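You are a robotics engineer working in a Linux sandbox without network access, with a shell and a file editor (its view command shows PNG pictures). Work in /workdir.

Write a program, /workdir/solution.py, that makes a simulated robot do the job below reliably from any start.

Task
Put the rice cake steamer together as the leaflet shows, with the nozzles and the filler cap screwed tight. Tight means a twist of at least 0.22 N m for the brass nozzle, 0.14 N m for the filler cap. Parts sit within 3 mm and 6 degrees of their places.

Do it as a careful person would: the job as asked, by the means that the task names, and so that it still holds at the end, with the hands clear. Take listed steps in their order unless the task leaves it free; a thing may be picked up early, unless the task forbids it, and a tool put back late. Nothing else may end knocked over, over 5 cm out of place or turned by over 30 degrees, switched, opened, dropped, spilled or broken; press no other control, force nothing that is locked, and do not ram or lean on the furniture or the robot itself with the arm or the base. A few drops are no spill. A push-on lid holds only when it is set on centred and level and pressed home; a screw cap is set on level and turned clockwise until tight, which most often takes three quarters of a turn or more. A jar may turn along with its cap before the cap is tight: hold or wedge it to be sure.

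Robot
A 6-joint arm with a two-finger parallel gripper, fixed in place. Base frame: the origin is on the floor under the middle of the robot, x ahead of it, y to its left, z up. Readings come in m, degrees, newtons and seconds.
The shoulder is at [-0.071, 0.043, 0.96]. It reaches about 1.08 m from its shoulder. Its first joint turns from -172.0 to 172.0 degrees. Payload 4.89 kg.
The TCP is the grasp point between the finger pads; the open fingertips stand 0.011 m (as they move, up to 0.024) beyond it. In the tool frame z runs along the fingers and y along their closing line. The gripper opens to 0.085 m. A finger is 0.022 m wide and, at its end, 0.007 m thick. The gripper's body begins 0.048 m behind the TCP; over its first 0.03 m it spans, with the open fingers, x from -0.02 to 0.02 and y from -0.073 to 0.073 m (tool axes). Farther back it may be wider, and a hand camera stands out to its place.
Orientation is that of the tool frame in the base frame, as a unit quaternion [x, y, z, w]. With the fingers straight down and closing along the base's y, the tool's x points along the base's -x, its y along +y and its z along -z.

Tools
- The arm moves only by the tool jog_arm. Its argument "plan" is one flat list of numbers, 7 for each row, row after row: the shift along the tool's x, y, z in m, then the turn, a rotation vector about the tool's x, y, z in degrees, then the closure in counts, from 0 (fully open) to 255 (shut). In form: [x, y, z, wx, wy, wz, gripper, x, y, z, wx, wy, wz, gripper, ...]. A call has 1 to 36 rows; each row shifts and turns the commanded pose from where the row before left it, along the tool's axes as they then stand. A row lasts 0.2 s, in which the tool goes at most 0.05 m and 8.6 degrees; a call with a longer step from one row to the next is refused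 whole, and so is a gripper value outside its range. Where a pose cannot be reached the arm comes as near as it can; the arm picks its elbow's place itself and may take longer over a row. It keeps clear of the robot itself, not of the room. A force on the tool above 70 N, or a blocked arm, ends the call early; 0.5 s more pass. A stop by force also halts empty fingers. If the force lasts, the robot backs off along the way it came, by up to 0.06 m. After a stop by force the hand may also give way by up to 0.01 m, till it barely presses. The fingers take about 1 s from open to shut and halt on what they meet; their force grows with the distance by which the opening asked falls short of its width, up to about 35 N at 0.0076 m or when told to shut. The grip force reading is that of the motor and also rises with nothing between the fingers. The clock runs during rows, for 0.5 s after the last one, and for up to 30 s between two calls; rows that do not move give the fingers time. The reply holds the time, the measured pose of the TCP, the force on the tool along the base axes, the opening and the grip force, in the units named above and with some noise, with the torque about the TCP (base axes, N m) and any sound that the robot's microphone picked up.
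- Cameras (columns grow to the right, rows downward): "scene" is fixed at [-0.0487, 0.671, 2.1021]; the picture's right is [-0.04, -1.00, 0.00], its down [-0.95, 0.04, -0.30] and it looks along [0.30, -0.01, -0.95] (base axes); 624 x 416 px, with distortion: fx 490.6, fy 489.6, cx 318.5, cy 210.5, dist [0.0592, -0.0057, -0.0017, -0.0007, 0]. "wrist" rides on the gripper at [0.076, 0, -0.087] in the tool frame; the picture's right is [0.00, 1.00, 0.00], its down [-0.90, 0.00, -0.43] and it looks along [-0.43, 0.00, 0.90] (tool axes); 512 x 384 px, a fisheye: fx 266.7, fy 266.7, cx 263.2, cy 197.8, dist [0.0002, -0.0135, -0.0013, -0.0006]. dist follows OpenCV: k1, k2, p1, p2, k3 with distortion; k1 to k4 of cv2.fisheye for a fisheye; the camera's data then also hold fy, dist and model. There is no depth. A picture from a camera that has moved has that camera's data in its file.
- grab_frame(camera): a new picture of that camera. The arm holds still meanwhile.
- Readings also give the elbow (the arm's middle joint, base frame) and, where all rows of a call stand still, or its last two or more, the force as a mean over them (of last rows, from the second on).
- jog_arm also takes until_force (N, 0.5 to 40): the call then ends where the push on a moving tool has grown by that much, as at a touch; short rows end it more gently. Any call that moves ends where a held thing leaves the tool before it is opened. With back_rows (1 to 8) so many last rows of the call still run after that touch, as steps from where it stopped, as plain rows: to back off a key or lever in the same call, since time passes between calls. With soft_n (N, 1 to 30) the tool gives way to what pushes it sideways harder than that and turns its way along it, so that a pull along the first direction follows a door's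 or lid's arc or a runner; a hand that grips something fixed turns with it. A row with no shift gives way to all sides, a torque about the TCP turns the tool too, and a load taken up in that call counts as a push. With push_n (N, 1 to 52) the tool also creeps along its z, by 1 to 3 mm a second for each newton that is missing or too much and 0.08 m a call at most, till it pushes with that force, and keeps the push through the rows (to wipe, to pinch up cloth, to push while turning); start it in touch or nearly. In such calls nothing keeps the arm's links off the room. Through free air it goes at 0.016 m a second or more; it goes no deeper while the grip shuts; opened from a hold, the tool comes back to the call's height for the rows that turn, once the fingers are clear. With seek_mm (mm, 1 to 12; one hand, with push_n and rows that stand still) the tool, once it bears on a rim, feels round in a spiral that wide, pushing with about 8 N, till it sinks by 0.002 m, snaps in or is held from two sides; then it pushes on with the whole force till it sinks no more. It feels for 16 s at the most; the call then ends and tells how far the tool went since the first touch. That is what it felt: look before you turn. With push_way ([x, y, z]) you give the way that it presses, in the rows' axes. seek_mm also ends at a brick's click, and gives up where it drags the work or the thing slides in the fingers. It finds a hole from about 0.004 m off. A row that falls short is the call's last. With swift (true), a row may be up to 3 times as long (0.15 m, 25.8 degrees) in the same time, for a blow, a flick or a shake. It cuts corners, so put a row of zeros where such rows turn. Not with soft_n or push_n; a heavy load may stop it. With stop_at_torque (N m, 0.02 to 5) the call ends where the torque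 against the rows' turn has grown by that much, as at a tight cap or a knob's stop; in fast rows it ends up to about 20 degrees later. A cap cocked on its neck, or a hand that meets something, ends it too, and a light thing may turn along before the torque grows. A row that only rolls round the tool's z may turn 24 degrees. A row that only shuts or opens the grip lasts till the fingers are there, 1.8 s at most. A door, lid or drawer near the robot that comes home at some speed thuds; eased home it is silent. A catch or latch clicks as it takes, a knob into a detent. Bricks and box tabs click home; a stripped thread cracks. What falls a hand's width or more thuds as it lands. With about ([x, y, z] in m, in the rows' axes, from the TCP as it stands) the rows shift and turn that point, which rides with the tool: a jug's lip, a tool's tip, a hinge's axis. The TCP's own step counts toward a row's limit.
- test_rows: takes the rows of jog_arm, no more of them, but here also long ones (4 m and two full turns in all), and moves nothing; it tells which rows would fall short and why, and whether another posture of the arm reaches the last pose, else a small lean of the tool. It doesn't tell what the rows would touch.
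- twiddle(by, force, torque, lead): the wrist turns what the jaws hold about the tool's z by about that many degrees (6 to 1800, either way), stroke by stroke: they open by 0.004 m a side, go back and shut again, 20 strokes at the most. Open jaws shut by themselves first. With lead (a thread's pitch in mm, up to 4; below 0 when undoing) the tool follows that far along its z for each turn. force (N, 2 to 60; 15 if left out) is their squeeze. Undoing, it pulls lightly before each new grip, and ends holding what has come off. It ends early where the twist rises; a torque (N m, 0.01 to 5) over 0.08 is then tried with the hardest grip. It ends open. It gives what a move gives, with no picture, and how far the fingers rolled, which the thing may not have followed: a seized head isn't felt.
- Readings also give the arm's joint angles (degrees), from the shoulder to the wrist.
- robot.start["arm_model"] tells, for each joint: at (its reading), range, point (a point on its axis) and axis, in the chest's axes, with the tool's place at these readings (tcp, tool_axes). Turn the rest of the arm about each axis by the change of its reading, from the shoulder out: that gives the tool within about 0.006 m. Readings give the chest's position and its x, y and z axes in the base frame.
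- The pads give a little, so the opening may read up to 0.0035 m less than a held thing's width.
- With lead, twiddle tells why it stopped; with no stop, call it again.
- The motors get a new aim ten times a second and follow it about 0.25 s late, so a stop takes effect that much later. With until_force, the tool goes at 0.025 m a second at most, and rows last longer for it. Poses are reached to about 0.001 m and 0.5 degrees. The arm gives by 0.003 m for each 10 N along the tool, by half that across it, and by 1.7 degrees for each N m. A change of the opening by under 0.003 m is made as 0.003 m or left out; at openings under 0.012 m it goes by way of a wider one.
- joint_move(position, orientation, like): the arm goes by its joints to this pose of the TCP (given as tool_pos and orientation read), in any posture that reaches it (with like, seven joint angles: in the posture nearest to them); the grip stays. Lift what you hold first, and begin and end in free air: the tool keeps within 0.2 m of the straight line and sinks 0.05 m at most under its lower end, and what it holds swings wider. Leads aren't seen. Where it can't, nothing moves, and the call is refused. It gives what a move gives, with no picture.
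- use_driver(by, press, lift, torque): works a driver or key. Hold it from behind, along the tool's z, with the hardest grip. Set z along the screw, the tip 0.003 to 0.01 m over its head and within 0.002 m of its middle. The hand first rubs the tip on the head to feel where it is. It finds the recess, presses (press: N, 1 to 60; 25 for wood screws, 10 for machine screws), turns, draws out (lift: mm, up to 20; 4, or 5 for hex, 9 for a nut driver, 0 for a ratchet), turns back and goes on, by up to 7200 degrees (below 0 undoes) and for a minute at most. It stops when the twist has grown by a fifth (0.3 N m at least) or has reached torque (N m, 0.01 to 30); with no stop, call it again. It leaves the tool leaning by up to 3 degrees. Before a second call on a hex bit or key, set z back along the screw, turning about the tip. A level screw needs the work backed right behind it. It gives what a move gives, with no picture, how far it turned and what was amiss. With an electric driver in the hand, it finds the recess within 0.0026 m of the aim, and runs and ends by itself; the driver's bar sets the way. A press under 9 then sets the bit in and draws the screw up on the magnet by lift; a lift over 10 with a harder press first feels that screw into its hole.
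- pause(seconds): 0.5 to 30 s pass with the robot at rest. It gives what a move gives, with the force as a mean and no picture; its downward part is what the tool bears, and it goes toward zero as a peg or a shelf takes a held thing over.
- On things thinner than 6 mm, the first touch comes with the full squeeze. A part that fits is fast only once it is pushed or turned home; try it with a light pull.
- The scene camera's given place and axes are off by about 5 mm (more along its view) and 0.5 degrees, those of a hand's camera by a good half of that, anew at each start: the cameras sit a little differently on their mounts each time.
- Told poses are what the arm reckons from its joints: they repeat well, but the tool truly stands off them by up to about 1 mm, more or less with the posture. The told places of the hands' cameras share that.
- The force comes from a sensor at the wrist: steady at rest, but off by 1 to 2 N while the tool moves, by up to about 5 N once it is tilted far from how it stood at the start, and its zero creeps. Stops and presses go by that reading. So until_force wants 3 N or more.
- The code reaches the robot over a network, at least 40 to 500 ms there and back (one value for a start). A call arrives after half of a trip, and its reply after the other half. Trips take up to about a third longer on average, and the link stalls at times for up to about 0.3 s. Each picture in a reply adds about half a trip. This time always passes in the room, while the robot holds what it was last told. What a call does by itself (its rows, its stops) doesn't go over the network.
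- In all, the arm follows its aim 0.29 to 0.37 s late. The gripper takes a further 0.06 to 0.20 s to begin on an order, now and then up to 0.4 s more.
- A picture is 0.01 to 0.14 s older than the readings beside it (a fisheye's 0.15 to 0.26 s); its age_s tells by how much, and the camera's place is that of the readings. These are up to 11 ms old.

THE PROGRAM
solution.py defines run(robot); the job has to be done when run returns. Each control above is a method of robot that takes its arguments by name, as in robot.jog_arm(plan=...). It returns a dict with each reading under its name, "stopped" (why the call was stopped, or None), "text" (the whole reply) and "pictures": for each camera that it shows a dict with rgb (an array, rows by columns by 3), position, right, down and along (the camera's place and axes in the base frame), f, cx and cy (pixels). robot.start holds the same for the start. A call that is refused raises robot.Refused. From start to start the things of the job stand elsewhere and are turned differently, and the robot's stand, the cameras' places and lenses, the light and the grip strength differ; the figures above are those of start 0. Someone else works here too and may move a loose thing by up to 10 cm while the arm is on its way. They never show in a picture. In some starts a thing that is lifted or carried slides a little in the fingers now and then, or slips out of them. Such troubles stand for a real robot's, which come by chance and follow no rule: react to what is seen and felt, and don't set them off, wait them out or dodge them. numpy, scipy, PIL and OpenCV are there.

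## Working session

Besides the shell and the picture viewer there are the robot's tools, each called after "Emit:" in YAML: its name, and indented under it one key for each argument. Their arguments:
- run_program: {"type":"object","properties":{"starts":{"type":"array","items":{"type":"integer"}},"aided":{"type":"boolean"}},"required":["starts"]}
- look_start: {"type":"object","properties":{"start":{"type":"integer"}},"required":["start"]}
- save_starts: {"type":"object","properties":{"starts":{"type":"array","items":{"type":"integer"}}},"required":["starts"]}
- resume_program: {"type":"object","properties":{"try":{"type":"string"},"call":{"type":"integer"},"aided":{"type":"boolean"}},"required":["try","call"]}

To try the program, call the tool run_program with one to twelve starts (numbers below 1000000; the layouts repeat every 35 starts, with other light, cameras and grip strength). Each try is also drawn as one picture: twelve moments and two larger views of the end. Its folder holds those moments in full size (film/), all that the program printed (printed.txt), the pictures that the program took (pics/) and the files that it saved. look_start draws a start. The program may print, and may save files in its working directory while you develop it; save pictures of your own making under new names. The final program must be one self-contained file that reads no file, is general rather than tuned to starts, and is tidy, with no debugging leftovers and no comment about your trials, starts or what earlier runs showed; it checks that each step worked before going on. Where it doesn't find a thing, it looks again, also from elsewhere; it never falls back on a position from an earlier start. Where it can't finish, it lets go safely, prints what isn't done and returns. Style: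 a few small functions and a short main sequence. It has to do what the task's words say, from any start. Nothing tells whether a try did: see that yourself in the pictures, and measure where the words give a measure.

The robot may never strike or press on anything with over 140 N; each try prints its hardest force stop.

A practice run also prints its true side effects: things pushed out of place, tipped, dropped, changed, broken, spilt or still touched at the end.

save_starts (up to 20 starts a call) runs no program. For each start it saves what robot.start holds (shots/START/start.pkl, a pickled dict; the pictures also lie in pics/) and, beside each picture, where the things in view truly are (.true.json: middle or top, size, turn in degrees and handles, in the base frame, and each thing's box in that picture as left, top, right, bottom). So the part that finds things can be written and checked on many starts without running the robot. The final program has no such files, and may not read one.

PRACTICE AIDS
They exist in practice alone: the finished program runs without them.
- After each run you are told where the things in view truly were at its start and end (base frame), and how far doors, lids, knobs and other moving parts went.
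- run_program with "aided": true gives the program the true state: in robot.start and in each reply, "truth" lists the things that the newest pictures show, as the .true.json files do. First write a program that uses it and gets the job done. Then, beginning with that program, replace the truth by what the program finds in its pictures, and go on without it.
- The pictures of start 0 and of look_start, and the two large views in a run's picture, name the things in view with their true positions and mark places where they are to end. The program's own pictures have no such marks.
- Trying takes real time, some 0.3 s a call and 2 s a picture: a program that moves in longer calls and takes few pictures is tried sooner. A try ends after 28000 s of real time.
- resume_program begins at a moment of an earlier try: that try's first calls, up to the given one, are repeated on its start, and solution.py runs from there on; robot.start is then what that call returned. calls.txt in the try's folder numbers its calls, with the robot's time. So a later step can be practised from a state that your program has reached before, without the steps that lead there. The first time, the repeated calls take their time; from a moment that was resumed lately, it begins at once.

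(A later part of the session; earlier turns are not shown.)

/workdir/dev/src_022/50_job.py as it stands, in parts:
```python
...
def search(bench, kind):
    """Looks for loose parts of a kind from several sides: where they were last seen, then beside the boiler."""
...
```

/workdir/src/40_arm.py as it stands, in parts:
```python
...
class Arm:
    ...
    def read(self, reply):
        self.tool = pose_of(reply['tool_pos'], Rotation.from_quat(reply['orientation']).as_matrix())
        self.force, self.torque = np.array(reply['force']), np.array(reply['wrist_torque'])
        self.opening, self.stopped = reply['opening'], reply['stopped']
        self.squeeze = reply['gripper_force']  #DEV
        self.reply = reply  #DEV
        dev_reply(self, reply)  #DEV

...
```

Emit:
run_program:
  starts: [20,21,22,23,24,25,26,27,28,29,30,31]

```text
start 20: the program ran to its end; ended at 900 s after 384 calls; force stops 0; side effects: none; picture: runs/023_start20/film.png
truly, at the start (base frame, m): steamer boiler middle [0.59, 0.693, 0.788], turned 177.0 degrees; drip dish middle [0.382, 0.891, 0.752], turned -20.0 degrees; bamboo tube middle [0.716, 0.507, 0.799], turned -45.0 degrees; rattan sleeve middle [0.655, 0.445, 0.764], turned -45.0 degrees; bamboo tube middle [0.786, 0.473, 0.799], turned -65.0 degrees; rattan sleeve middle [0.682, 0.375, 0.764], turned 155.0 degrees; bamboo tube middle [0.799, 0.402, 0.799], turned -37.0 degrees; rattan sleeve middle [0.738, 0.337, 0.764], turned -144.0 degrees; push stick middle [0.863, 0.481, 0.813], turned -45.0 degrees; brass nozzle middle [0.24, 0.849, 0.76], turned -45.0 degrees; brass nozzle middle [0.29, 0.799, 0.76], turned -45.0 degrees; brass nozzle middle [0.339, 0.75, 0.76], turned -45.0 degrees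; filler cap middle [0.792, 0.552, 0.755], turned -45.0 degrees
truly, at the end (base frame, m): steamer boiler middle [0.593, 0.694, 0.788], turned 176.0 degrees; drip dish middle [0.594, 0.696, 0.826], turned -65.0 degrees; bamboo tube middle [0.59, 0.642, 0.888], turned -28.0 degrees; rattan sleeve middle [0.549, 0.726, 0.893], turned -79.0 degrees; bamboo tube middle [0.642, 0.719, 0.888], turned -69.0 degrees; rattan sleeve middle [0.642, 0.719, 0.893], turned 101.0 degrees; bamboo tube middle [0.549, 0.726, 0.888], turned -71.0 degrees; rattan sleeve middle [0.591, 0.641, 0.893], turned -119.0 degrees; push stick middle [0.653, 0.613, 0.827], turned -9.0 degrees; brass nozzle middle [0.59, 0.642, 0.837], turned -106.0 degrees; brass nozzle middle [0.548, 0.726, 0.837], turned -56.0 degrees; brass nozzle middle [0.642, 0.72, 0.837], turned -125.0 degrees; filler cap middle [0.593, 0.696, 0.833], turned 22.0 degrees; bamboo tube tray middle [0.764, 0.453, 0.752], turned -45.0 degrees; leaflet middle [0.801, 0.896, 0.873], turned -50.0 degrees
The nozzle is tight at 0.41 N m.
The nozzle is tight at 0.41 N m.
The nozzle is tight at 0.44 N m.
The cap is tight at 0.24 N m.

start 21: the program ran to its end; ended at 784 s after 370 calls; force stops 0; side effects: none; picture: runs/023_start21/film.png
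truly, at the start (base frame, m): steamer boiler middle [0.54, 0.632, 0.788], turned -42.0 degrees; drip dish middle [0.358, 0.873, 0.752], turned -20.0 degrees; bamboo tube middle [0.677, 0.477, 0.799], turned -42.0 degrees; rattan sleeve middle [0.619, 0.412, 0.764], turned -42.0 degrees; bamboo tube middle [0.731, 0.429, 0.799], turned -2.0 degrees; rattan sleeve middle [0.673, 0.364, 0.764], turned -42.0 degrees; bamboo tube middle [0.785, 0.382, 0.799], turned 38.0 degrees; rattan sleeve middle [0.727, 0.317, 0.764], turned -42.0 degrees; push stick middle [0.825, 0.46, 0.813], turned -42.0 degrees; brass nozzle middle [0.217, 0.83, 0.76], turned -45.0 degrees; brass nozzle middle [0.266, 0.781, 0.76], turned -45.0 degrees; brass nozzle middle [0.316, 0.732, 0.76], turned -45.0 degrees; filler cap middle [0.75, 0.526, 0.755], turned -42.0 degrees; bamboo tube tray middle [0.727, 0.426, 0.752], turned -42.0 degrees
truly, at the end (base frame, m): steamer boiler middle [0.541, 0.631, 0.788], turned -42.0 degrees; drip dish middle [0.54, 0.63, 0.826], turned -42.0 degrees; bamboo tube middle [0.486, 0.641, 0.888], turned -26.0 degrees; rattan sleeve middle [0.575, 0.669, 0.893], turned -25.0 degrees; bamboo tube middle [0.576, 0.669, 0.888], turned 17.0 degrees; rattan sleeve middle [0.486, 0.642, 0.893], turned -14.0 degrees; bamboo tube middle [0.556, 0.579, 0.888], turned 54.0 degrees; rattan sleeve middle [0.556, 0.578, 0.893], turned -13.0 degrees; push stick middle [0.543, 0.732, 0.827], turned -34.0 degrees; brass nozzle middle [0.487, 0.641, 0.837], turned -32.0 degrees; brass nozzle middle [0.575, 0.67, 0.837], turned -141.0 degrees; brass nozzle middle [0.556, 0.578, 0.837], turned -83.0 degrees; filler cap middle [0.539, 0.63, 0.833], turned 16.0 degrees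; leaflet middle [0.766, 0.88, 0.873], turned -45.0 degrees; drip dish tray middle [0.33, 0.845, 0.747], turned -45.0 degrees; bamboo tube tray middle [0.727, 0.426, 0.752], turned -42.0 degrees
The nozzle is tight at 0.34 N m.
The nozzle is tight at 0.40 N m.
The nozzle is tight at 0.50 N m.
The cap is tight at 0.21 N m.

start 22: the program ran to its end; ended at 772 s after 356 calls; force stops 0; side effects: none; picture: runs/023_start22/film.png
truly, at the start (base frame, m): steamer boiler middle [0.518, 0.585, 0.788], turned -39.0 degrees; drip dish middle [0.336, 0.835, 0.752], turned -20.0 degrees; bamboo tube middle [0.646, 0.436, 0.799], turned -45.0 degrees; rattan sleeve middle [0.584, 0.375, 0.764], turned -45.0 degrees; bamboo tube middle [0.725, 0.391, 0.799], turned 133.0 degrees; rattan sleeve middle [0.635, 0.324, 0.764], turned -45.0 degrees; bamboo tube middle [0.747, 0.334, 0.799], turned 35.0 degrees; rattan sleeve middle [0.686, 0.273, 0.764], turned -45.0 degrees; push stick middle [0.792, 0.41, 0.813], turned -45.0 degrees; brass nozzle middle [0.194, 0.793, 0.76], turned -45.0 degrees; brass nozzle middle [0.243, 0.743, 0.76], turned -45.0 degrees; brass nozzle middle [0.292, 0.693, 0.76], turned -45.0 degrees; filler cap middle [0.721, 0.481, 0.755], turned -45.0 degrees
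truly, at the end (base frame, m): steamer boiler middle [0.518, 0.585, 0.788], turned -39.0 degrees; drip dish middle [0.516, 0.584, 0.826], turned -39.0 degrees; bamboo tube middle [0.462, 0.592, 0.888], turned -23.0 degrees; rattan sleeve middle [0.461, 0.591, 0.893], turned -23.0 degrees; bamboo tube middle [0.536, 0.533, 0.888], turned 154.0 degrees; rattan sleeve middle [0.535, 0.533, 0.893], turned -24.0 degrees; bamboo tube middle [0.549, 0.626, 0.888], turned 66.0 degrees; rattan sleeve middle [0.549, 0.626, 0.893], turned -14.0 degrees; push stick middle [0.513, 0.686, 0.827], turned -13.0 degrees; brass nozzle middle [0.463, 0.592, 0.837], turned -29.0 degrees; brass nozzle middle [0.55, 0.626, 0.837], turned -139.0 degrees; brass nozzle middle [0.536, 0.533, 0.837], turned -80.0 degrees; filler cap middle [0.516, 0.584, 0.833], turned -5.0 degrees; leaflet middle [0.694, 0.85, 0.873], turned -54.0 degrees; drip dish tray middle [0.307, 0.807, 0.747], turned -45.0 degrees; bamboo tube tray middle [0.693, 0.382, 0.752], turned -45.0 degrees
The nozzle is tight at 0.43 N m.
The nozzle is tight at 0.34 N m.
The nozzle is tight at 0.38 N m.
The cap is tight at 0.24 N m.

start 23: the program ran to its end; ended at 715 s after 350 calls; force stops 0; side effects: none; picture: runs/023_start23/film.png
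truly, at the start (base frame, m): steamer boiler middle [0.535, 0.687, 0.788], turned -106.0 degrees; drip dish middle [0.353, 0.932, 0.752], turned -24.0 degrees; bamboo tube middle [0.683, 0.544, 0.799], turned -44.0 degrees; rattan sleeve middle [0.623, 0.482, 0.764], turned -44.0 degrees; bamboo tube middle [0.735, 0.494, 0.799], turned -4.0 degrees; rattan sleeve middle [0.655, 0.419, 0.764], turned -97.0 degrees; bamboo tube middle [0.787, 0.444, 0.799], turned 36.0 degrees; rattan sleeve middle [0.726, 0.382, 0.764], turned -44.0 degrees; push stick middle [0.83, 0.521, 0.813], turned -44.0 degrees; brass nozzle middle [0.199, 0.87, 0.76], turned 128.0 degrees; brass nozzle middle [0.246, 0.837, 0.76], turned -149.0 degrees; brass nozzle middle [0.302, 0.794, 0.76], turned -49.0 degrees; filler cap middle [0.758, 0.59, 0.755], turned -44.0 degrees
truly, at the end (base frame, m): steamer boiler middle [0.535, 0.687, 0.788], turned -107.0 degrees; drip dish middle [0.533, 0.688, 0.826], turned -106.0 degrees; bamboo tube middle [0.585, 0.673, 0.888], turned -25.0 degrees; rattan sleeve middle [0.521, 0.741, 0.893], turned -61.0 degrees; bamboo tube middle [0.521, 0.74, 0.888], turned -21.0 degrees; rattan sleeve middle [0.494, 0.65, 0.893], turned -75.0 degrees; bamboo tube middle [0.493, 0.651, 0.888], turned 59.0 degrees; rattan sleeve middle [0.585, 0.673, 0.893], turned -31.0 degrees; push stick middle [0.627, 0.727, 0.827], turned -31.0 degrees; brass nozzle middle [0.584, 0.672, 0.837], turned 134.0 degrees; brass nozzle middle [0.52, 0.74, 0.837], turned 164.0 degrees; brass nozzle middle [0.493, 0.651, 0.837], turned 12.0 degrees; filler cap middle [0.533, 0.688, 0.833], turned -20.0 degrees; leaflet middle [0.836, 0.853, 0.873], turned -54.0 degrees;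 bamboo tube tray middle [0.732, 0.491, 0.752], turned -44.0 degrees; drip dish tray middle [0.323, 0.906, 0.747], turned -49.0 degrees
The nozzle is tight at 0.53 N m.
The nozzle is tight at 0.49 N m.
The nozzle is tight at 0.53 N m.
The cap is tight at 0.23 N m.

start 24: the program ran to its end; ended at 879 s after 357 calls; force stops 0; side effects: none; picture: runs/023_start24/film.png
truly, at the start (base frame, m): steamer boiler middle [0.449, 0.67, 0.788], turned 39.0 degrees; drip dish middle [0.232, 0.859, 0.752], turned -28.0 degrees; bamboo tube middle [0.57, 0.516, 0.799], turned -48.0 degrees; rattan sleeve middle [0.506, 0.457, 0.764], turned -48.0 degrees; bamboo tube middle [0.619, 0.463, 0.799], turned -8.0 degrees; rattan sleeve middle [0.554, 0.404, 0.764], turned -48.0 degrees; bamboo tube middle [0.654, 0.397, 0.799], turned -58.0 degrees; rattan sleeve middle [0.603, 0.351, 0.764], turned -48.0 degrees; push stick middle [0.715, 0.483, 0.813], turned -48.0 degrees; brass nozzle middle [0.085, 0.838, 0.76], turned -53.0 degrees; brass nozzle middle [0.127, 0.782, 0.76], turned -53.0 degrees; brass nozzle middle [0.169, 0.726, 0.76], turned -53.0 degrees; filler cap middle [0.648, 0.557, 0.755], turned -48.0 degrees; bamboo tube tray middle [0.615, 0.459, 0.752], turned -48.0 degrees
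truly, at the end (base frame, m): steamer boiler middle [0.449, 0.67, 0.788], turned 38.0 degrees; drip dish middle [0.45, 0.668, 0.826], turned -82.0 degrees; bamboo tube middle [0.417, 0.712, 0.888], turned -21.0 degrees; rattan sleeve middle [0.418, 0.712, 0.893], turned -29.0 degrees; bamboo tube middle [0.504, 0.677, 0.888], turned 12.0 degrees; rattan sleeve middle [0.431, 0.619, 0.893], turned -27.0 degrees; bamboo tube middle [0.431, 0.619, 0.888], turned -19.0 degrees; rattan sleeve middle [0.504, 0.677, 0.893], turned -18.0 degrees; push stick middle [0.351, 0.69, 0.827], turned -11.0 degrees; brass nozzle middle [0.431, 0.618, 0.837], turned -142.0 degrees; brass nozzle middle [0.504, 0.676, 0.837], turned 158.0 degrees; brass nozzle middle [0.417, 0.711, 0.837], turned -83.0 degrees; filler cap middle [0.451, 0.668, 0.833], turned -28.0 degrees; drip dish tray middle [0.199, 0.836, 0.747], turned -53.0 degrees; leaflet middle [0.634, 0.937, 0.873], turned -41.0 degrees; bamboo tube tray middle [0.615, 0.459, 0.752], turned -48.0 degrees
The nozzle is tight at 0.34 N m.
The nozzle is tight at 0.38 N m.
The nozzle is tight at 0.38 N m.
The cap is tight at 0.22 N m.

start 25: the program ran to its end; ended at 721 s after 375 calls; force stops 0; side effects: none; picture: runs/023_start25/film.png
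truly, at the start (base frame, m): steamer boiler middle [0.401, 0.602, 0.788], turned 31.0 degrees; drip dish middle [0.201, 0.884, 0.752], turned -11.0 degrees; bamboo tube middle [0.539, 0.472, 0.799], turned -45.0 degrees; rattan sleeve middle [0.478, 0.41, 0.764], turned -45.0 degrees; bamboo tube middle [0.573, 0.412, 0.799], turned -61.0 degrees; rattan sleeve middle [0.529, 0.359, 0.764], turned -45.0 degrees; bamboo tube middle [0.641, 0.37, 0.799], turned 35.0 degrees; rattan sleeve middle [0.58, 0.309, 0.764], turned -45.0 degrees; push stick middle [0.686, 0.446, 0.813], turned -45.0 degrees; brass nozzle middle [0.068, 0.821, 0.76], turned -36.0 degrees; brass nozzle middle [0.124, 0.779, 0.76], turned -36.0 degrees; brass nozzle middle [0.18, 0.738, 0.76], turned -36.0 degrees; filler cap middle [0.615, 0.516, 0.755], turned -45.0 degrees; bamboo tube tray middle [0.587, 0.417, 0.752], turned -45.0 degrees
truly, at the end (base frame, m): steamer boiler middle [0.401, 0.601, 0.788], turned 31.0 degrees; drip dish middle [0.401, 0.6, 0.826], turned -89.0 degrees; bamboo tube middle [0.456, 0.6, 0.888], turned -34.0 degrees; rattan sleeve middle [0.373, 0.645, 0.893], turned -23.0 degrees; bamboo tube middle [0.376, 0.551, 0.888], turned -40.0 degrees; rattan sleeve middle [0.456, 0.6, 0.893], turned -24.0 degrees; bamboo tube middle [0.374, 0.645, 0.888], turned 66.0 degrees; rattan sleeve middle [0.375, 0.551, 0.893], turned -13.0 degrees; push stick middle [0.306, 0.632, 0.827], turned -18.0 degrees; brass nozzle middle [0.376, 0.552, 0.837], turned -144.0 degrees; brass nozzle middle [0.456, 0.6, 0.837], turned 173.0 degrees; brass nozzle middle [0.374, 0.645, 0.837], turned -73.0 degrees; filler cap middle [0.402, 0.599, 0.833], turned -20.0 degrees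; drip dish tray middle [0.177, 0.852, 0.747], turned -36.0 degrees; leaflet middle [0.524, 0.947, 0.873], turned -46.0 degrees; bamboo tube tray middle [0.587, 0.417, 0.752], turned -45.0 degrees
The nozzle is tight at 0.48 N m.
The nozzle is tight at 0.42 N m.
The nozzle is tight at 0.56 N m.
Trouble: the cap is no longer where it was
The cap is tight at 0.21 N m.

start 26: the program ran to its end; ended at 770 s after 381 calls; force stops 0; side effects: none; picture: runs/023_start26/film.png
truly, at the start (base frame, m): steamer boiler middle [0.537, 0.708, 0.788], turned 116.0 degrees; drip dish middle [0.337, 0.929, 0.752], turned -17.0 degrees; bamboo tube middle [0.681, 0.542, 0.799], turned -45.0 degrees; rattan sleeve middle [0.619, 0.481, 0.764], turned -45.0 degrees; bamboo tube middle [0.742, 0.515, 0.799], turned -166.0 degrees; rattan sleeve middle [0.663, 0.409, 0.764], turned 126.0 degrees; bamboo tube middle [0.783, 0.441, 0.799], turned 35.0 degrees; rattan sleeve middle [0.721, 0.379, 0.764], turned -45.0 degrees; push stick middle [0.827, 0.516, 0.813], turned -45.0 degrees; brass nozzle middle [0.198, 0.88, 0.76], turned -42.0 degrees; brass nozzle middle [0.25, 0.833, 0.76], turned -42.0 degrees; brass nozzle middle [0.302, 0.786, 0.76], turned -42.0 degrees; filler cap middle [0.757, 0.587, 0.755], turned -45.0 degrees; bamboo tube tray middle [0.728, 0.488, 0.752], turned -45.0 degrees
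truly, at the end (base frame, m): steamer boiler middle [0.536, 0.709, 0.788], turned 116.0 degrees; drip dish middle [0.539, 0.71, 0.826], turned -4.0 degrees; bamboo tube middle [0.491, 0.686, 0.888], turned -28.0 degrees; rattan sleeve middle [0.541, 0.765, 0.893], turned -88.0 degrees; bamboo tube middle [0.584, 0.68, 0.888], turned -149.0 degrees; rattan sleeve middle [0.491, 0.685, 0.893], turned 143.0 degrees; bamboo tube middle [0.541, 0.764, 0.888], turned 11.0 degrees; rattan sleeve middle [0.585, 0.68, 0.893], turned -48.0 degrees; push stick middle [0.498, 0.616, 0.827], turned -29.0 degrees; brass nozzle middle [0.542, 0.764, 0.837], turned -101.0 degrees; brass nozzle middle [0.49, 0.686, 0.837], turned 8.0 degrees; brass nozzle middle [0.583, 0.68, 0.837], turned -42.0 degrees; filler cap middle [0.538, 0.71, 0.833], turned 31.0 degrees; bamboo tube tray middle [0.728, 0.488, 0.752], turned -45.0 degrees; leaflet middle [0.811, 0.836, 0.873], turned -40.0 degrees; drip dish tray middle [0.311, 0.9, 0.747], turned -42.0 degrees
The nozzle is tight at 0.31 N m.
The nozzle is tight at 0.34 N m.
The nozzle is tight at 0.33 N m.
The cap is tight at 0.20 N m.

start 27: the program ran to its end; ended at 727 s after 355 calls; force stops 0; side effects: none; picture: runs/023_start27/film.png
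truly, at the start (base frame, m): steamer boiler middle [0.465, 0.691, 0.788], turned -140.0 degrees; drip dish middle [0.286, 0.928, 0.752], turned -16.0 degrees; bamboo tube middle [0.605, 0.548, 0.799], turned -45.0 degrees; rattan sleeve middle [0.543, 0.487, 0.764], turned -45.0 degrees; bamboo tube middle [0.668, 0.521, 0.799], turned 44.0 degrees; rattan sleeve middle [0.574, 0.413, 0.764], turned -40.0 degrees; bamboo tube middle [0.706, 0.447, 0.799], turned 35.0 degrees; rattan sleeve middle [0.645, 0.385, 0.764], turned -45.0 degrees; push stick middle [0.751, 0.522, 0.813], turned -45.0 degrees; brass nozzle middle [0.137, 0.863, 0.76], turned 152.0 degrees; brass nozzle middle [0.2, 0.831, 0.76], turned -41.0 degrees; brass nozzle middle [0.253, 0.784, 0.76], turned -41.0 degrees; filler cap middle [0.68, 0.593, 0.755], turned -45.0 degrees; bamboo tube tray middle [0.652, 0.494, 0.752], turned -45.0 degrees
truly, at the end (base frame, m): steamer boiler middle [0.464, 0.69, 0.788], turned -141.0 degrees; drip dish middle [0.462, 0.692, 0.826], turned -21.0 degrees; bamboo tube middle [0.497, 0.649, 0.888], turned -36.0 degrees; rattan sleeve middle [0.498, 0.649, 0.893], turned -36.0 degrees; bamboo tube middle [0.482, 0.742, 0.888], turned 63.0 degrees; rattan sleeve middle [0.482, 0.741, 0.893], turned -31.0 degrees; bamboo tube middle [0.409, 0.683, 0.888], turned 64.0 degrees; rattan sleeve middle [0.409, 0.683, 0.893], turned -16.0 degrees; push stick middle [0.563, 0.673, 0.827], turned -6.0 degrees; brass nozzle middle [0.497, 0.65, 0.837], turned -69.0 degrees; brass nozzle middle [0.481, 0.742, 0.837], turned -118.0 degrees; filler cap middle [0.462, 0.691, 0.833], turned 13.0 degrees; leaflet middle [0.723, 0.863, 0.873], turned -37.0 degrees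; bamboo tube tray middle [0.652, 0.494, 0.752], turned -45.0 degrees
The nozzle is tight at 0.49 N m.
The nozzle is tight at 0.40 N m.
The nozzle is tight at 0.41 N m.
The cap is tight at 0.22 N m.

start 28: the program ran to its end; ended at 629 s after 219 calls; force stops 0; side effects: none; picture: runs/023_start28/film.png
truly, at the start (base frame, m): steamer boiler middle [0.516, 0.626, 0.788], turned -155.0 degrees; drip dish middle [0.334, 0.831, 0.752], turned -24.0 degrees; bamboo tube middle [0.639, 0.432, 0.799], turned -50.0 degrees; rattan sleeve middle [0.572, 0.375, 0.764], turned -50.0 degrees; bamboo tube middle [0.685, 0.377, 0.799], turned -10.0 degrees; rattan sleeve middle [0.619, 0.321, 0.764], turned -50.0 degrees; bamboo tube middle [0.719, 0.31, 0.799], turned 85.0 degrees; rattan sleeve middle [0.665, 0.266, 0.764], turned -50.0 degrees; push stick middle [0.782, 0.393, 0.813], turned -50.0 degrees; brass nozzle middle [0.19, 0.8, 0.76], turned -49.0 degrees; brass nozzle middle [0.235, 0.747, 0.76], turned -49.0 degrees; brass nozzle middle [0.281, 0.693, 0.76], turned -49.0 degrees; filler cap middle [0.718, 0.47, 0.755], turned -50.0 degrees; bamboo tube tray middle [0.681, 0.373, 0.752], turned -50.0 degrees
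truly, at the end (base frame, m): steamer boiler middle [0.517, 0.626, 0.788], turned -155.0 degrees; drip dish middle [0.515, 0.628, 0.826], turned -35.0 degrees; bamboo tube middle [0.639, 0.432, 0.799], turned -50.0 degrees; rattan sleeve middle [0.572, 0.375, 0.764], turned -50.0 degrees; bamboo tube middle [0.685, 0.377, 0.799], turned -10.0 degrees; rattan sleeve middle [0.619, 0.321, 0.764], turned -50.0 degrees; bamboo tube middle [0.719, 0.31, 0.799], turned 85.0 degrees; rattan sleeve middle [0.665, 0.266, 0.764], turned -50.0 degrees; push stick middle [0.782, 0.393, 0.813], turned -50.0 degrees; brass nozzle middle [0.539, 0.579, 0.837], turned -53.0 degrees; brass nozzle middle [0.547, 0.673, 0.837], turned -143.0 degrees; brass nozzle middle [0.41, 0.667, 0.755], turned -20.0 degrees; filler cap middle [0.718, 0.47, 0.755], turned -50.0 degrees; bamboo tube tray middle [0.681, 0.373, 0.752], turned -50.0 degrees; leaflet middle [0.728, 0.81, 0.873], turned -46.0 degrees
The nozzle is tight at 0.49 N m.
Trouble: the arm was stopped (stopped in row 7: the held thing left the tool; the commanded pose is now the measured one)
Trouble: the nozzle cannot be reached
The nozzle is tight at 0.50 N m.
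Trouble: the nozzle is no longer where it was
Trouble: the nozzle is no longer where it was
Trouble: the nozzle cannot be reached
Trouble: the nozzle cannot be reached
Trouble: the nozzle cannot be reached
Trouble: the nozzle is no longer where it was
Not done: nozzle, cap, tube, sleeve, stick

start 29: the program ran to its end; ended at 729 s after 353 calls; force stops 0; side effects: none; picture: runs/023_start29/film.png
truly, at the start (base frame, m): steamer boiler middle [0.471, 0.723, 0.788], turned -44.0 degrees; drip dish middle [0.298, 0.934, 0.752], turned -20.0 degrees; bamboo tube middle [0.608, 0.546, 0.799], turned -50.0 degrees; rattan sleeve middle [0.542, 0.49, 0.764], turned -50.0 degrees; bamboo tube middle [0.641, 0.469, 0.799], turned 83.0 degrees; rattan sleeve middle [0.588, 0.435, 0.764], turned -50.0 degrees; bamboo tube middle [0.691, 0.43, 0.799], turned 38.0 degrees; rattan sleeve middle [0.635, 0.38, 0.764], turned -50.0 degrees; push stick middle [0.752, 0.508, 0.813], turned -50.0 degrees; brass nozzle middle [0.157, 0.891, 0.76], turned -45.0 degrees; brass nozzle middle [0.206, 0.842, 0.76], turned -45.0 degrees; brass nozzle middle [0.256, 0.792, 0.76], turned -45.0 degrees; filler cap middle [0.687, 0.584, 0.755], turned -50.0 degrees
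truly, at the end (base frame, m): steamer boiler middle [0.471, 0.725, 0.788], turned -44.0 degrees; drip dish middle [0.469, 0.723, 0.826], turned -43.0 degrees; bamboo tube middle [0.416, 0.736, 0.888], turned -34.0 degrees; rattan sleeve middle [0.484, 0.671, 0.893], turned -33.0 degrees; bamboo tube middle [0.507, 0.762, 0.888], turned 70.0 degrees; rattan sleeve middle [0.506, 0.762, 0.893], turned -83.0 degrees; bamboo tube middle [0.485, 0.671, 0.888], turned 64.0 degrees; rattan sleeve middle [0.417, 0.736, 0.893], turned -10.0 degrees; push stick middle [0.477, 0.824, 0.827], turned -84.0 degrees; brass nozzle middle [0.506, 0.762, 0.837], turned -135.0 degrees; brass nozzle middle [0.417, 0.736, 0.837], turned -36.0 degrees; brass nozzle middle [0.484, 0.671, 0.837], turned -85.0 degrees; filler cap middle [0.469, 0.723, 0.833], turned -18.0 degrees; leaflet middle [0.715, 0.896, 0.873], turned -51.0 degrees; drip dish tray middle [0.27, 0.906, 0.747], turned -45.0 degrees
The nozzle is tight at 0.41 N m.
The nozzle is tight at 0.43 N m.
The nozzle is tight at 0.36 N m.
The cap is tight at 0.26 N m.

start 30: the program ran to its end; ended at 717 s after 361 calls; force stops 0; side effects: none; picture: runs/023_start30/film.png
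truly, at the start (base frame, m): steamer boiler middle [0.476, 0.679, 0.788], turned -125.0 degrees; drip dish middle [0.294, 0.931, 0.752], turned -20.0 degrees; bamboo tube middle [0.608, 0.554, 0.799], turned -46.0 degrees; rattan sleeve middle [0.546, 0.494, 0.764], turned -46.0 degrees; bamboo tube middle [0.658, 0.502, 0.799], turned -6.0 degrees; rattan sleeve middle [0.585, 0.422, 0.764], turned -73.0 degrees; bamboo tube middle [0.689, 0.433, 0.799], turned -29.0 degrees; rattan sleeve middle [0.645, 0.39, 0.764], turned -46.0 degrees; push stick middle [0.754, 0.525, 0.813], turned -46.0 degrees; brass nozzle middle [0.153, 0.888, 0.76], turned -45.0 degrees; brass nozzle middle [0.203, 0.839, 0.76], turned -45.0 degrees; brass nozzle middle [0.252, 0.789, 0.76], turned -45.0 degrees; filler cap middle [0.685, 0.597, 0.755], turned -46.0 degrees
truly, at the end (base frame, m): steamer boiler middle [0.474, 0.68, 0.788], turned -125.0 degrees; drip dish middle [0.472, 0.681, 0.826], turned -5.0 degrees; bamboo tube middle [0.477, 0.735, 0.888], turned -31.0 degrees; rattan sleeve middle [0.517, 0.649, 0.893], turned -31.0 degrees; bamboo tube middle [0.517, 0.649, 0.888], turned 8.0 degrees; rattan sleeve middle [0.424, 0.658, 0.893], turned -59.0 degrees; bamboo tube middle [0.424, 0.658, 0.888], turned -4.0 degrees; rattan sleeve middle [0.478, 0.735, 0.893], turned -11.0 degrees; push stick middle [0.575, 0.69, 0.827], turned 9.0 degrees; brass nozzle middle [0.423, 0.658, 0.837], turned -17.0 degrees; brass nozzle middle [0.517, 0.65, 0.837], turned -59.0 degrees; brass nozzle middle [0.477, 0.735, 0.837], turned -107.0 degrees; filler cap middle [0.472, 0.681, 0.833], turned 16.0 degrees; leaflet middle [0.722, 0.868, 0.873], turned -48.0 degrees; bamboo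 tube tray middle [0.655, 0.499, 0.752], turned -46.0 degrees
The nozzle is tight at 0.41 N m.
The nozzle is tight at 0.53 N m.
The nozzle is tight at 0.32 N m.
Trouble: the cap is no longer where it was
The cap is tight at 0.25 N m.

start 31: the program ran to its end; ended at 874 s after 365 calls; force stops 0; side effects: none; picture: runs/023_start31/film.png
truly, at the start (base frame, m): steamer boiler middle [0.549, 0.688, 0.788], turned -43.0 degrees; drip dish middle [0.319, 0.94, 0.752], turned -8.0 degrees; bamboo tube middle [0.681, 0.542, 0.799], turned -45.0 degrees; rattan sleeve middle [0.619, 0.481, 0.764], turned -45.0 degrees; bamboo tube middle [0.732, 0.491, 0.799], turned -5.0 degrees; rattan sleeve middle [0.67, 0.43, 0.764], turned -45.0 degrees; bamboo tube middle [0.783, 0.441, 0.799], turned 35.0 degrees; rattan sleeve middle [0.702, 0.367, 0.764], turned -49.0 degrees; push stick middle [0.827, 0.516, 0.813], turned -45.0 degrees; brass nozzle middle [0.19, 0.869, 0.76], turned -33.0 degrees; brass nozzle middle [0.249, 0.831, 0.76], turned -33.0 degrees; brass nozzle middle [0.308, 0.793, 0.76], turned -33.0 degrees; filler cap middle [0.757, 0.587, 0.755], turned -45.0 degrees
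truly, at the end (base frame, m): steamer boiler middle [0.549, 0.688, 0.788], turned -42.0 degrees; drip dish middle [0.547, 0.686, 0.826], turned -43.0 degrees; bamboo tube middle [0.495, 0.698, 0.888], turned -27.0 degrees; rattan sleeve middle [0.584, 0.725, 0.893], turned 4.0 degrees; bamboo tube middle [0.584, 0.726, 0.888], turned -58.0 degrees; rattan sleeve middle [0.563, 0.635, 0.893], turned -26.0 degrees; bamboo tube middle [0.564, 0.635, 0.888], turned 53.0 degrees; rattan sleeve middle [0.495, 0.698, 0.893], turned -22.0 degrees; push stick middle [0.551, 0.788, 0.827], turned -17.0 degrees; brass nozzle middle [0.494, 0.698, 0.837], turned -20.0 degrees; brass nozzle middle [0.583, 0.726, 0.837], turned -133.0 degrees; filler cap middle [0.547, 0.686, 0.833], turned -20.0 degrees; leaflet middle [0.833, 0.848, 0.873], turned -53.0 degrees; drip dish tray middle [0.298, 0.906, 0.747], turned -33.0 degrees; bamboo tube tray middle [0.728, 0.488, 0.752], turned -45.0 degrees
The nozzle is tight at 0.52 N m.
The nozzle is tight at 0.34 N m.
The nozzle is tight at 0.51 N m.
The cap is tight at 0.25 N m.
Trouble: the sleeve is no longer where it was
```

```bash
cd /workdir; ls runs/023_start28 runs/023_start28/film; ls runs/023_start28/pics | grep png | tr '\n' ' '; wc -l runs/023_start28/calls.txt
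```

```text
runs/023_start28:
calls.txt
film
film.png
pics
printed.txt
solution.py

runs/023_start28/film:
00_0s.png
01_26s.png
02_52s.png
03_85s.png
04_112s.png
05_143s.png
06_183s.png
07_236s.png
08_300s.png
09_403s.png
10_528s.png
11_629s.png
000_scene.png 000_wrist.png 001_scene.png 003_wrist.png 007_wrist.png 010_wrist.png 014_wrist.png 017_wrist.png 020_wrist.png 029_wrist.png 032_wrist.png 034_wrist.png 038_wrist.png 046_wrist.png 050_wrist.png 057_wrist.png 060_wrist.png 064_wrist.png 070_wrist.png 074_wrist.png 081_wrist.png 112_wrist.png 115_wrist.png 126_wrist.png 129_wrist.png 135_wrist.png 139_wrist.png 142_wrist.png 148_wrist.png 151_wrist.png 158_wrist.png 187_wrist.png 189_wrist.png 192_wrist.png 195_wrist.png 200_wrist.png 203_wrist.png 205_wrist.png 208_wrist.png 211_wrist.png 215_wrist.png 219_wrist.png 221_wrist.png 223_wrist.png 226_wrist.png 231_wrist.png 235_wrist.png 240_wrist.png 244_wrist.png 246_wrist.png 248_wrist.png 254_wrist.png 257_wrist.png 261_wrist.png 219 runs/023_start28/calls.txt
```

View /workdir/runs/023_start28/film.png

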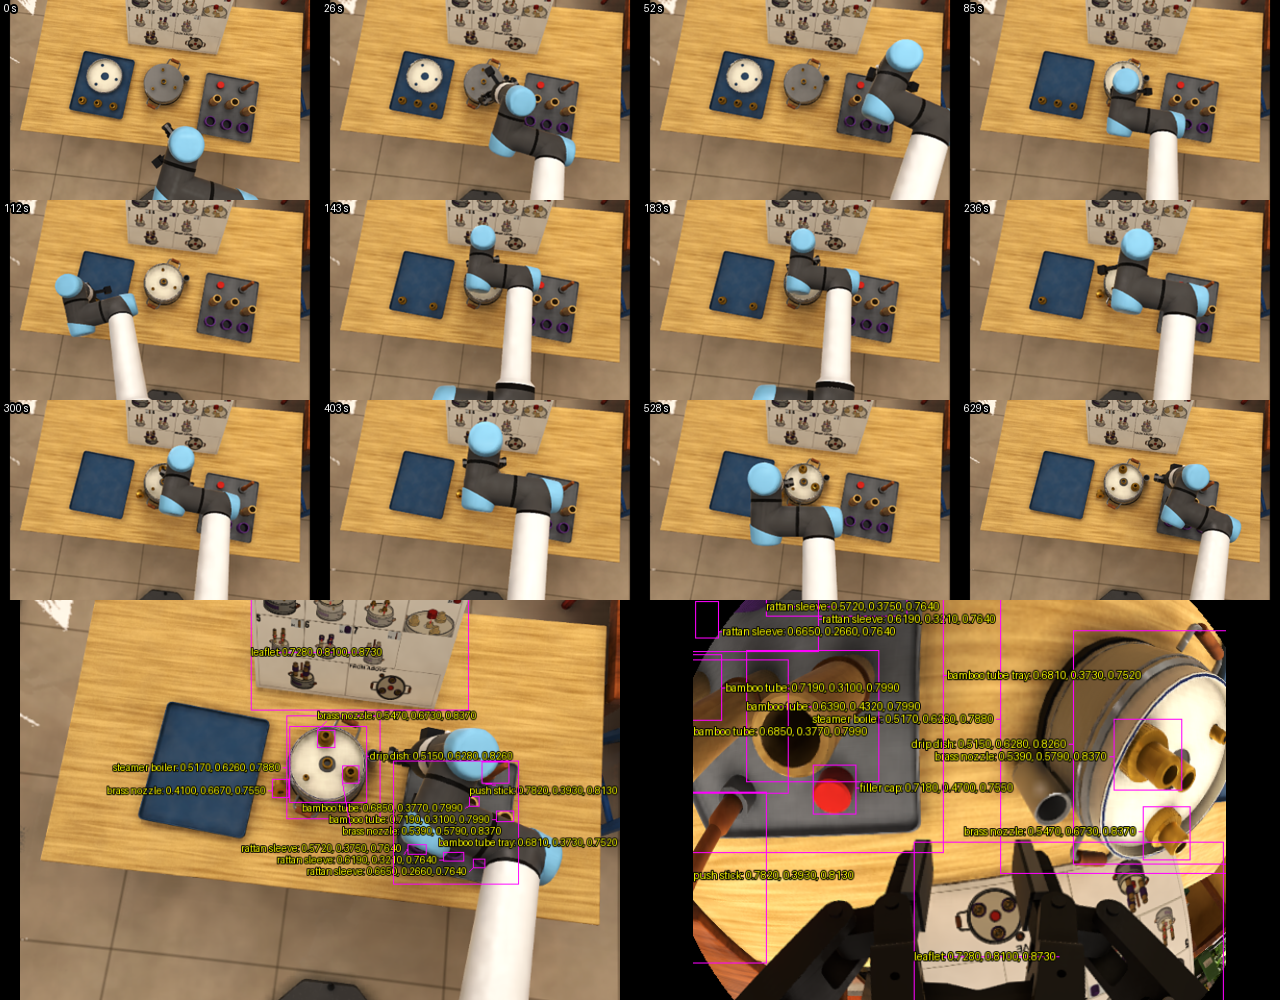

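```bash
cd /workdir; python3 - <<'EOF'
from PIL import Image,ImageDraw
fs='126 129 187 189 192 195 200 203 205 211 223 261'.split()
im=Image.new('RGB',(4*400,3*300))
for i,f in enumerate(fs):
    a=Image.open(f'runs/023_start28/pics/{f}_wrist.png').convert('RGB').resize((400,300)); ImageDraw.Draw(a).text((4,4),f,fill='white'); im.paste(a,(i%4*400,i//4*300))
im.save('dev/a.png')
EOF
sed -n '84,110p' runs/023_start28/calls.txt | tr '\n' ';'; sed -n '150,165p' runs/023_start28/calls.txt | tr '\n' ';'
```

```text
84 187.0 s jog_arm;85 189.1 s jog_arm;86 193.5 s jog_arm;87 193.6 s grab_frame;88 196.4 s jog_arm;89 199.4 s jog_arm;90 199.6 s grab_frame;91 202.2 s jog_arm;92 203.8 s jog_arm;93 205.6 s jog_arm;94 207.8 s jog_arm;95 209.3 s jog_arm;96 210.5 s jog_arm;97 212.7 s jog_arm;98 216.5 s jog_arm;99 216.6 s grab_frame;100 225.8 s jog_arm;101 227.2 s jog_arm;102 227.4 s grab_frame;103 235.8 s jog_arm;104 238.1 s jog_arm;105 241.5 s jog_arm;106 242.9 s jog_arm;107 243.0 s grab_frame;108 253.9 s jog_arm;109 255.5 s jog_arm;110 255.7 s grab_frame;150 356.9 s jog_arm;151 359.6 s jog_arm;152 359.7 s grab_frame;153 368.8 s jog_arm;154 368.9 s grab_frame;155 380.9 s jog_arm;156 381.1 s grab_frame;157 392.5 s jog_arm;158 395.5 s jog_arm;159 395.6 s grab_frame;160 398.0 s jog_arm;161 400.2 s jog_arm;162 403.1 s jog_arm;163 403.2 s grab_frame;164 413.9 s jog_arm;165 415.3 s jog_arm;
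```

View /workdir/dev/a.png

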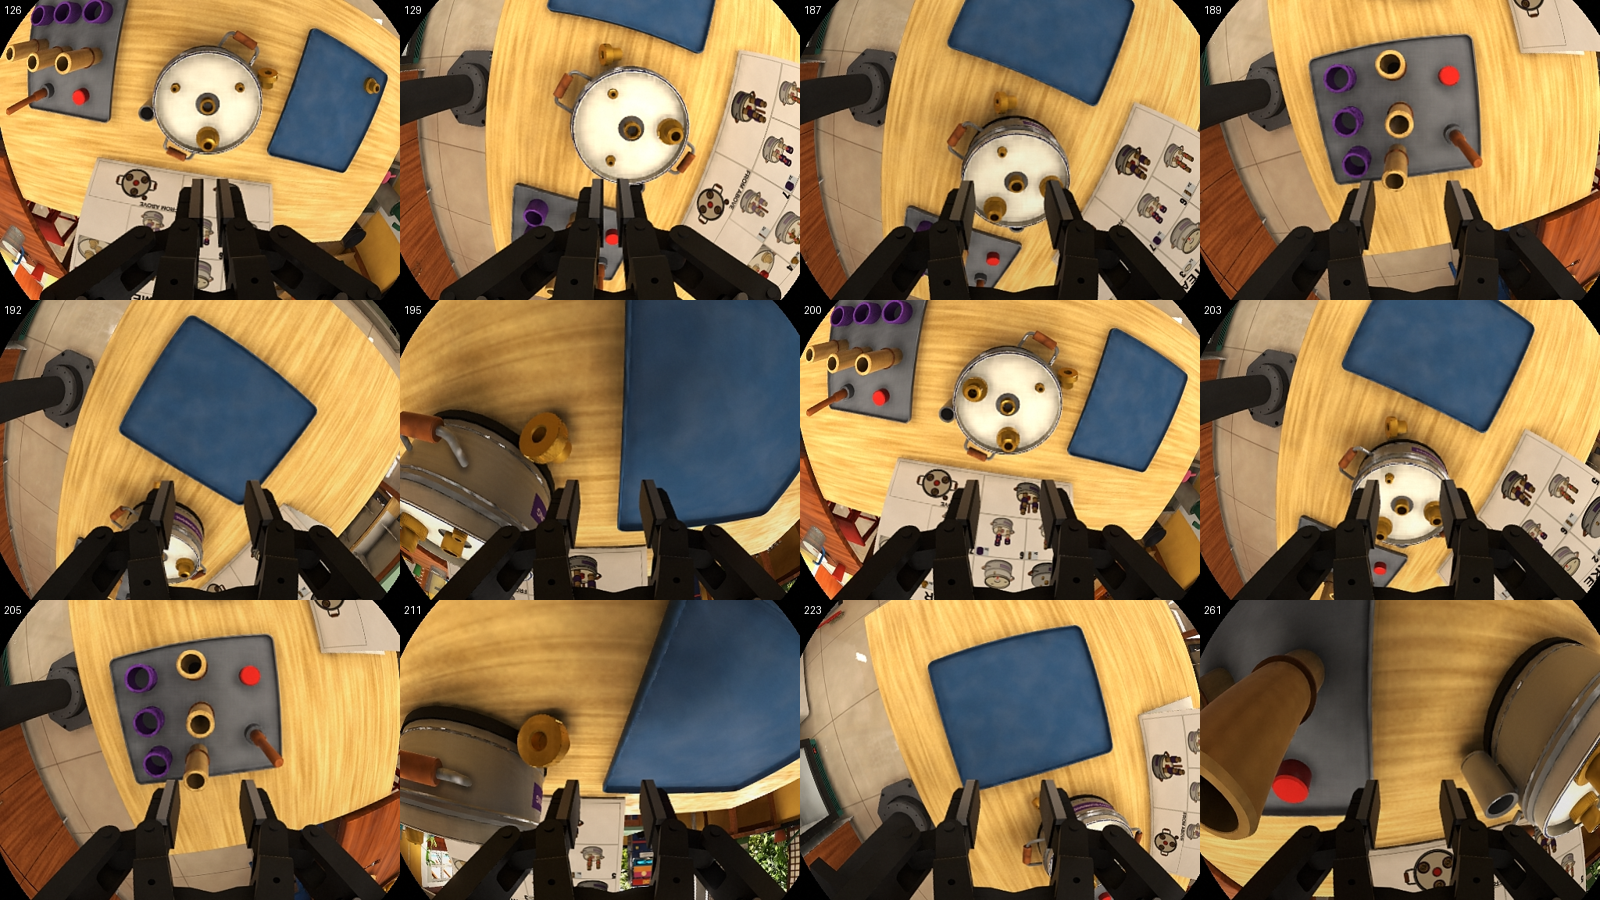

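```bash
cd /workdir; python3 - <<'EOF'
import glob,re,numpy as np
for f in sorted(glob.glob('runs/*/printed.txt')):
    L=open(f).read().split('\n'); b=None; pk=None
    for i,l in enumerate(L):
        m=re.match(r'calibration \[(.*?)\] \[',l)
        if m: b=np.array(m[1].split(),float)*1000
        m=re.match(r'plan (\w+) \((-?\d+),(-?\d+)\)',l)
        if m: pk=(m[1],np.array([float(m[2]),float(m[3])]))
        m=re.match(r'\s+shut t=([\d.]+) p=\[(.*?)\]',l)
        if m: t0=float(m[1]); p0=np.array(m[2].split(),float)
        if l.startswith('Trouble') and 'held thing left' in l and b is not None:
            m=re.search(r't=([\d.]+) p=\[(.*?)\]',L[i+1]); p=np.array(m[2].split(),float)
            lo=[x for x in L[i:i+14] if 'loose' in x[:9]]
            lean=re.findall(pk[0][:2]+r'\([^)]* L(\d+)\)',lo[0]) if lo else '?'
            print(f[5:17],pk[0],'dt %.1f'%(float(m[1])-t0),'up %.0f'%(p[2]-p0[2]),'moved %.0f'%np.hypot(*(p-p0)[:2]),'from boiler %.0f (pick %.0f)'%(np.hypot(*(p-b)[:2]),np.hypot(*(p0-b)[:2])),lean)
EOF
```

```text
013_start1/p tube dt 1.7 up 30 moved 0 from boiler 236 (pick 236) []
014_start3/p nozzle dt 1.7 up 27 moved 0 from boiler 378 (pick 378) []
014_start41/ tube dt 3.0 up 137 moved 28 from boiler 338 (pick 365) []
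014_start5/p dish dt 1.5 up 28 moved 0 from boiler 261 (pick 262) []
015_start1/p dish dt 3.9 up 164 moved 67 from boiler 225 (pick 289) []
015_start1/p dish dt 3.2 up 138 moved 11 from boiler 241 (pick 243) []
015_start1/p stick dt 1.5 up 28 moved 0 from boiler 484 (pick 484) ['79']
015_start15/ tube dt 2.4 up 34 moved 0 from boiler 230 (pick 230) ['90']
015_start19/ stick dt 14.7 up 107 moved 601 from boiler 314 (pick 290) ['82']
015_start47/ stick dt 3.7 up 173 moved 1 from boiler 209 (pick 209) ['91']
016_start41/ dish dt 3.0 up 161 moved 0 from boiler 260 (pick 260) []
016_start42/ nozzle dt 1.4 up 28 moved 0 from boiler 401 (pick 401) []
016_start42/ nozzle dt 1.6 up 28 moved 0 from boiler 278 (pick 278) []
016_start43/ nozzle dt 3.7 up 119 moved 90 from boiler 263 (pick 350) ['84']
017_start37/ stick dt 1.6 up 28 moved 0 from boiler 158 (pick 158) ['87']
017_start77/ nozzle dt 1.6 up 28 moved 0 from boiler 334 (pick 334) []
017_start77/ tube dt 2.1 up 34 moved 1 from boiler 320 (pick 321) []
017_start82/ nozzle dt 3.9 up 41 moved 21 from boiler 345 (pick 354) []
018_start107 tube dt 3.5 up 138 moved 57 from boiler 228 (pick 284) []
018_start108 nozzle dt 1.4 up 27 moved 0 from boiler 248 (pick 248) []
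018_start116 nozzle dt 3.4 up 118 moved 66 from boiler 211 (pick 278) []
018_start118 tube dt 2.2 up 30 moved 0 from boiler 179 (pick 179) ['95']
019_start147 dish dt 1.4 up 27 moved 1 from boiler 284 (pick 284) []
020_start142 nozzle dt 1.6 up 28 moved 0 from boiler 322 (pick 322) ['5']
020_start186 nozzle dt 1.6 up 28 moved 0 from boiler 386 (pick 385) []
020_start191 tube dt 2.1 up 31 moved 1 from boiler 372 (pick 372) []
020_start193 nozzle dt 1.9 up 27 moved 0 from boiler 272 (pick 272) []
021_start226 tube dt 3.6 up 138 moved 57 from boiler 243 (pick 298) []
022_start227 nozzle dt 3.5 up 118 moved 55 from boiler 279 (pick 333) []
022_start261 nozzle dt 3.2 up 118 moved 41 from boiler 219 (pick 258) []
022_start261 sleeve dt 3.3 up 212 moved 1 from boiler 274 (pick 274) []
```

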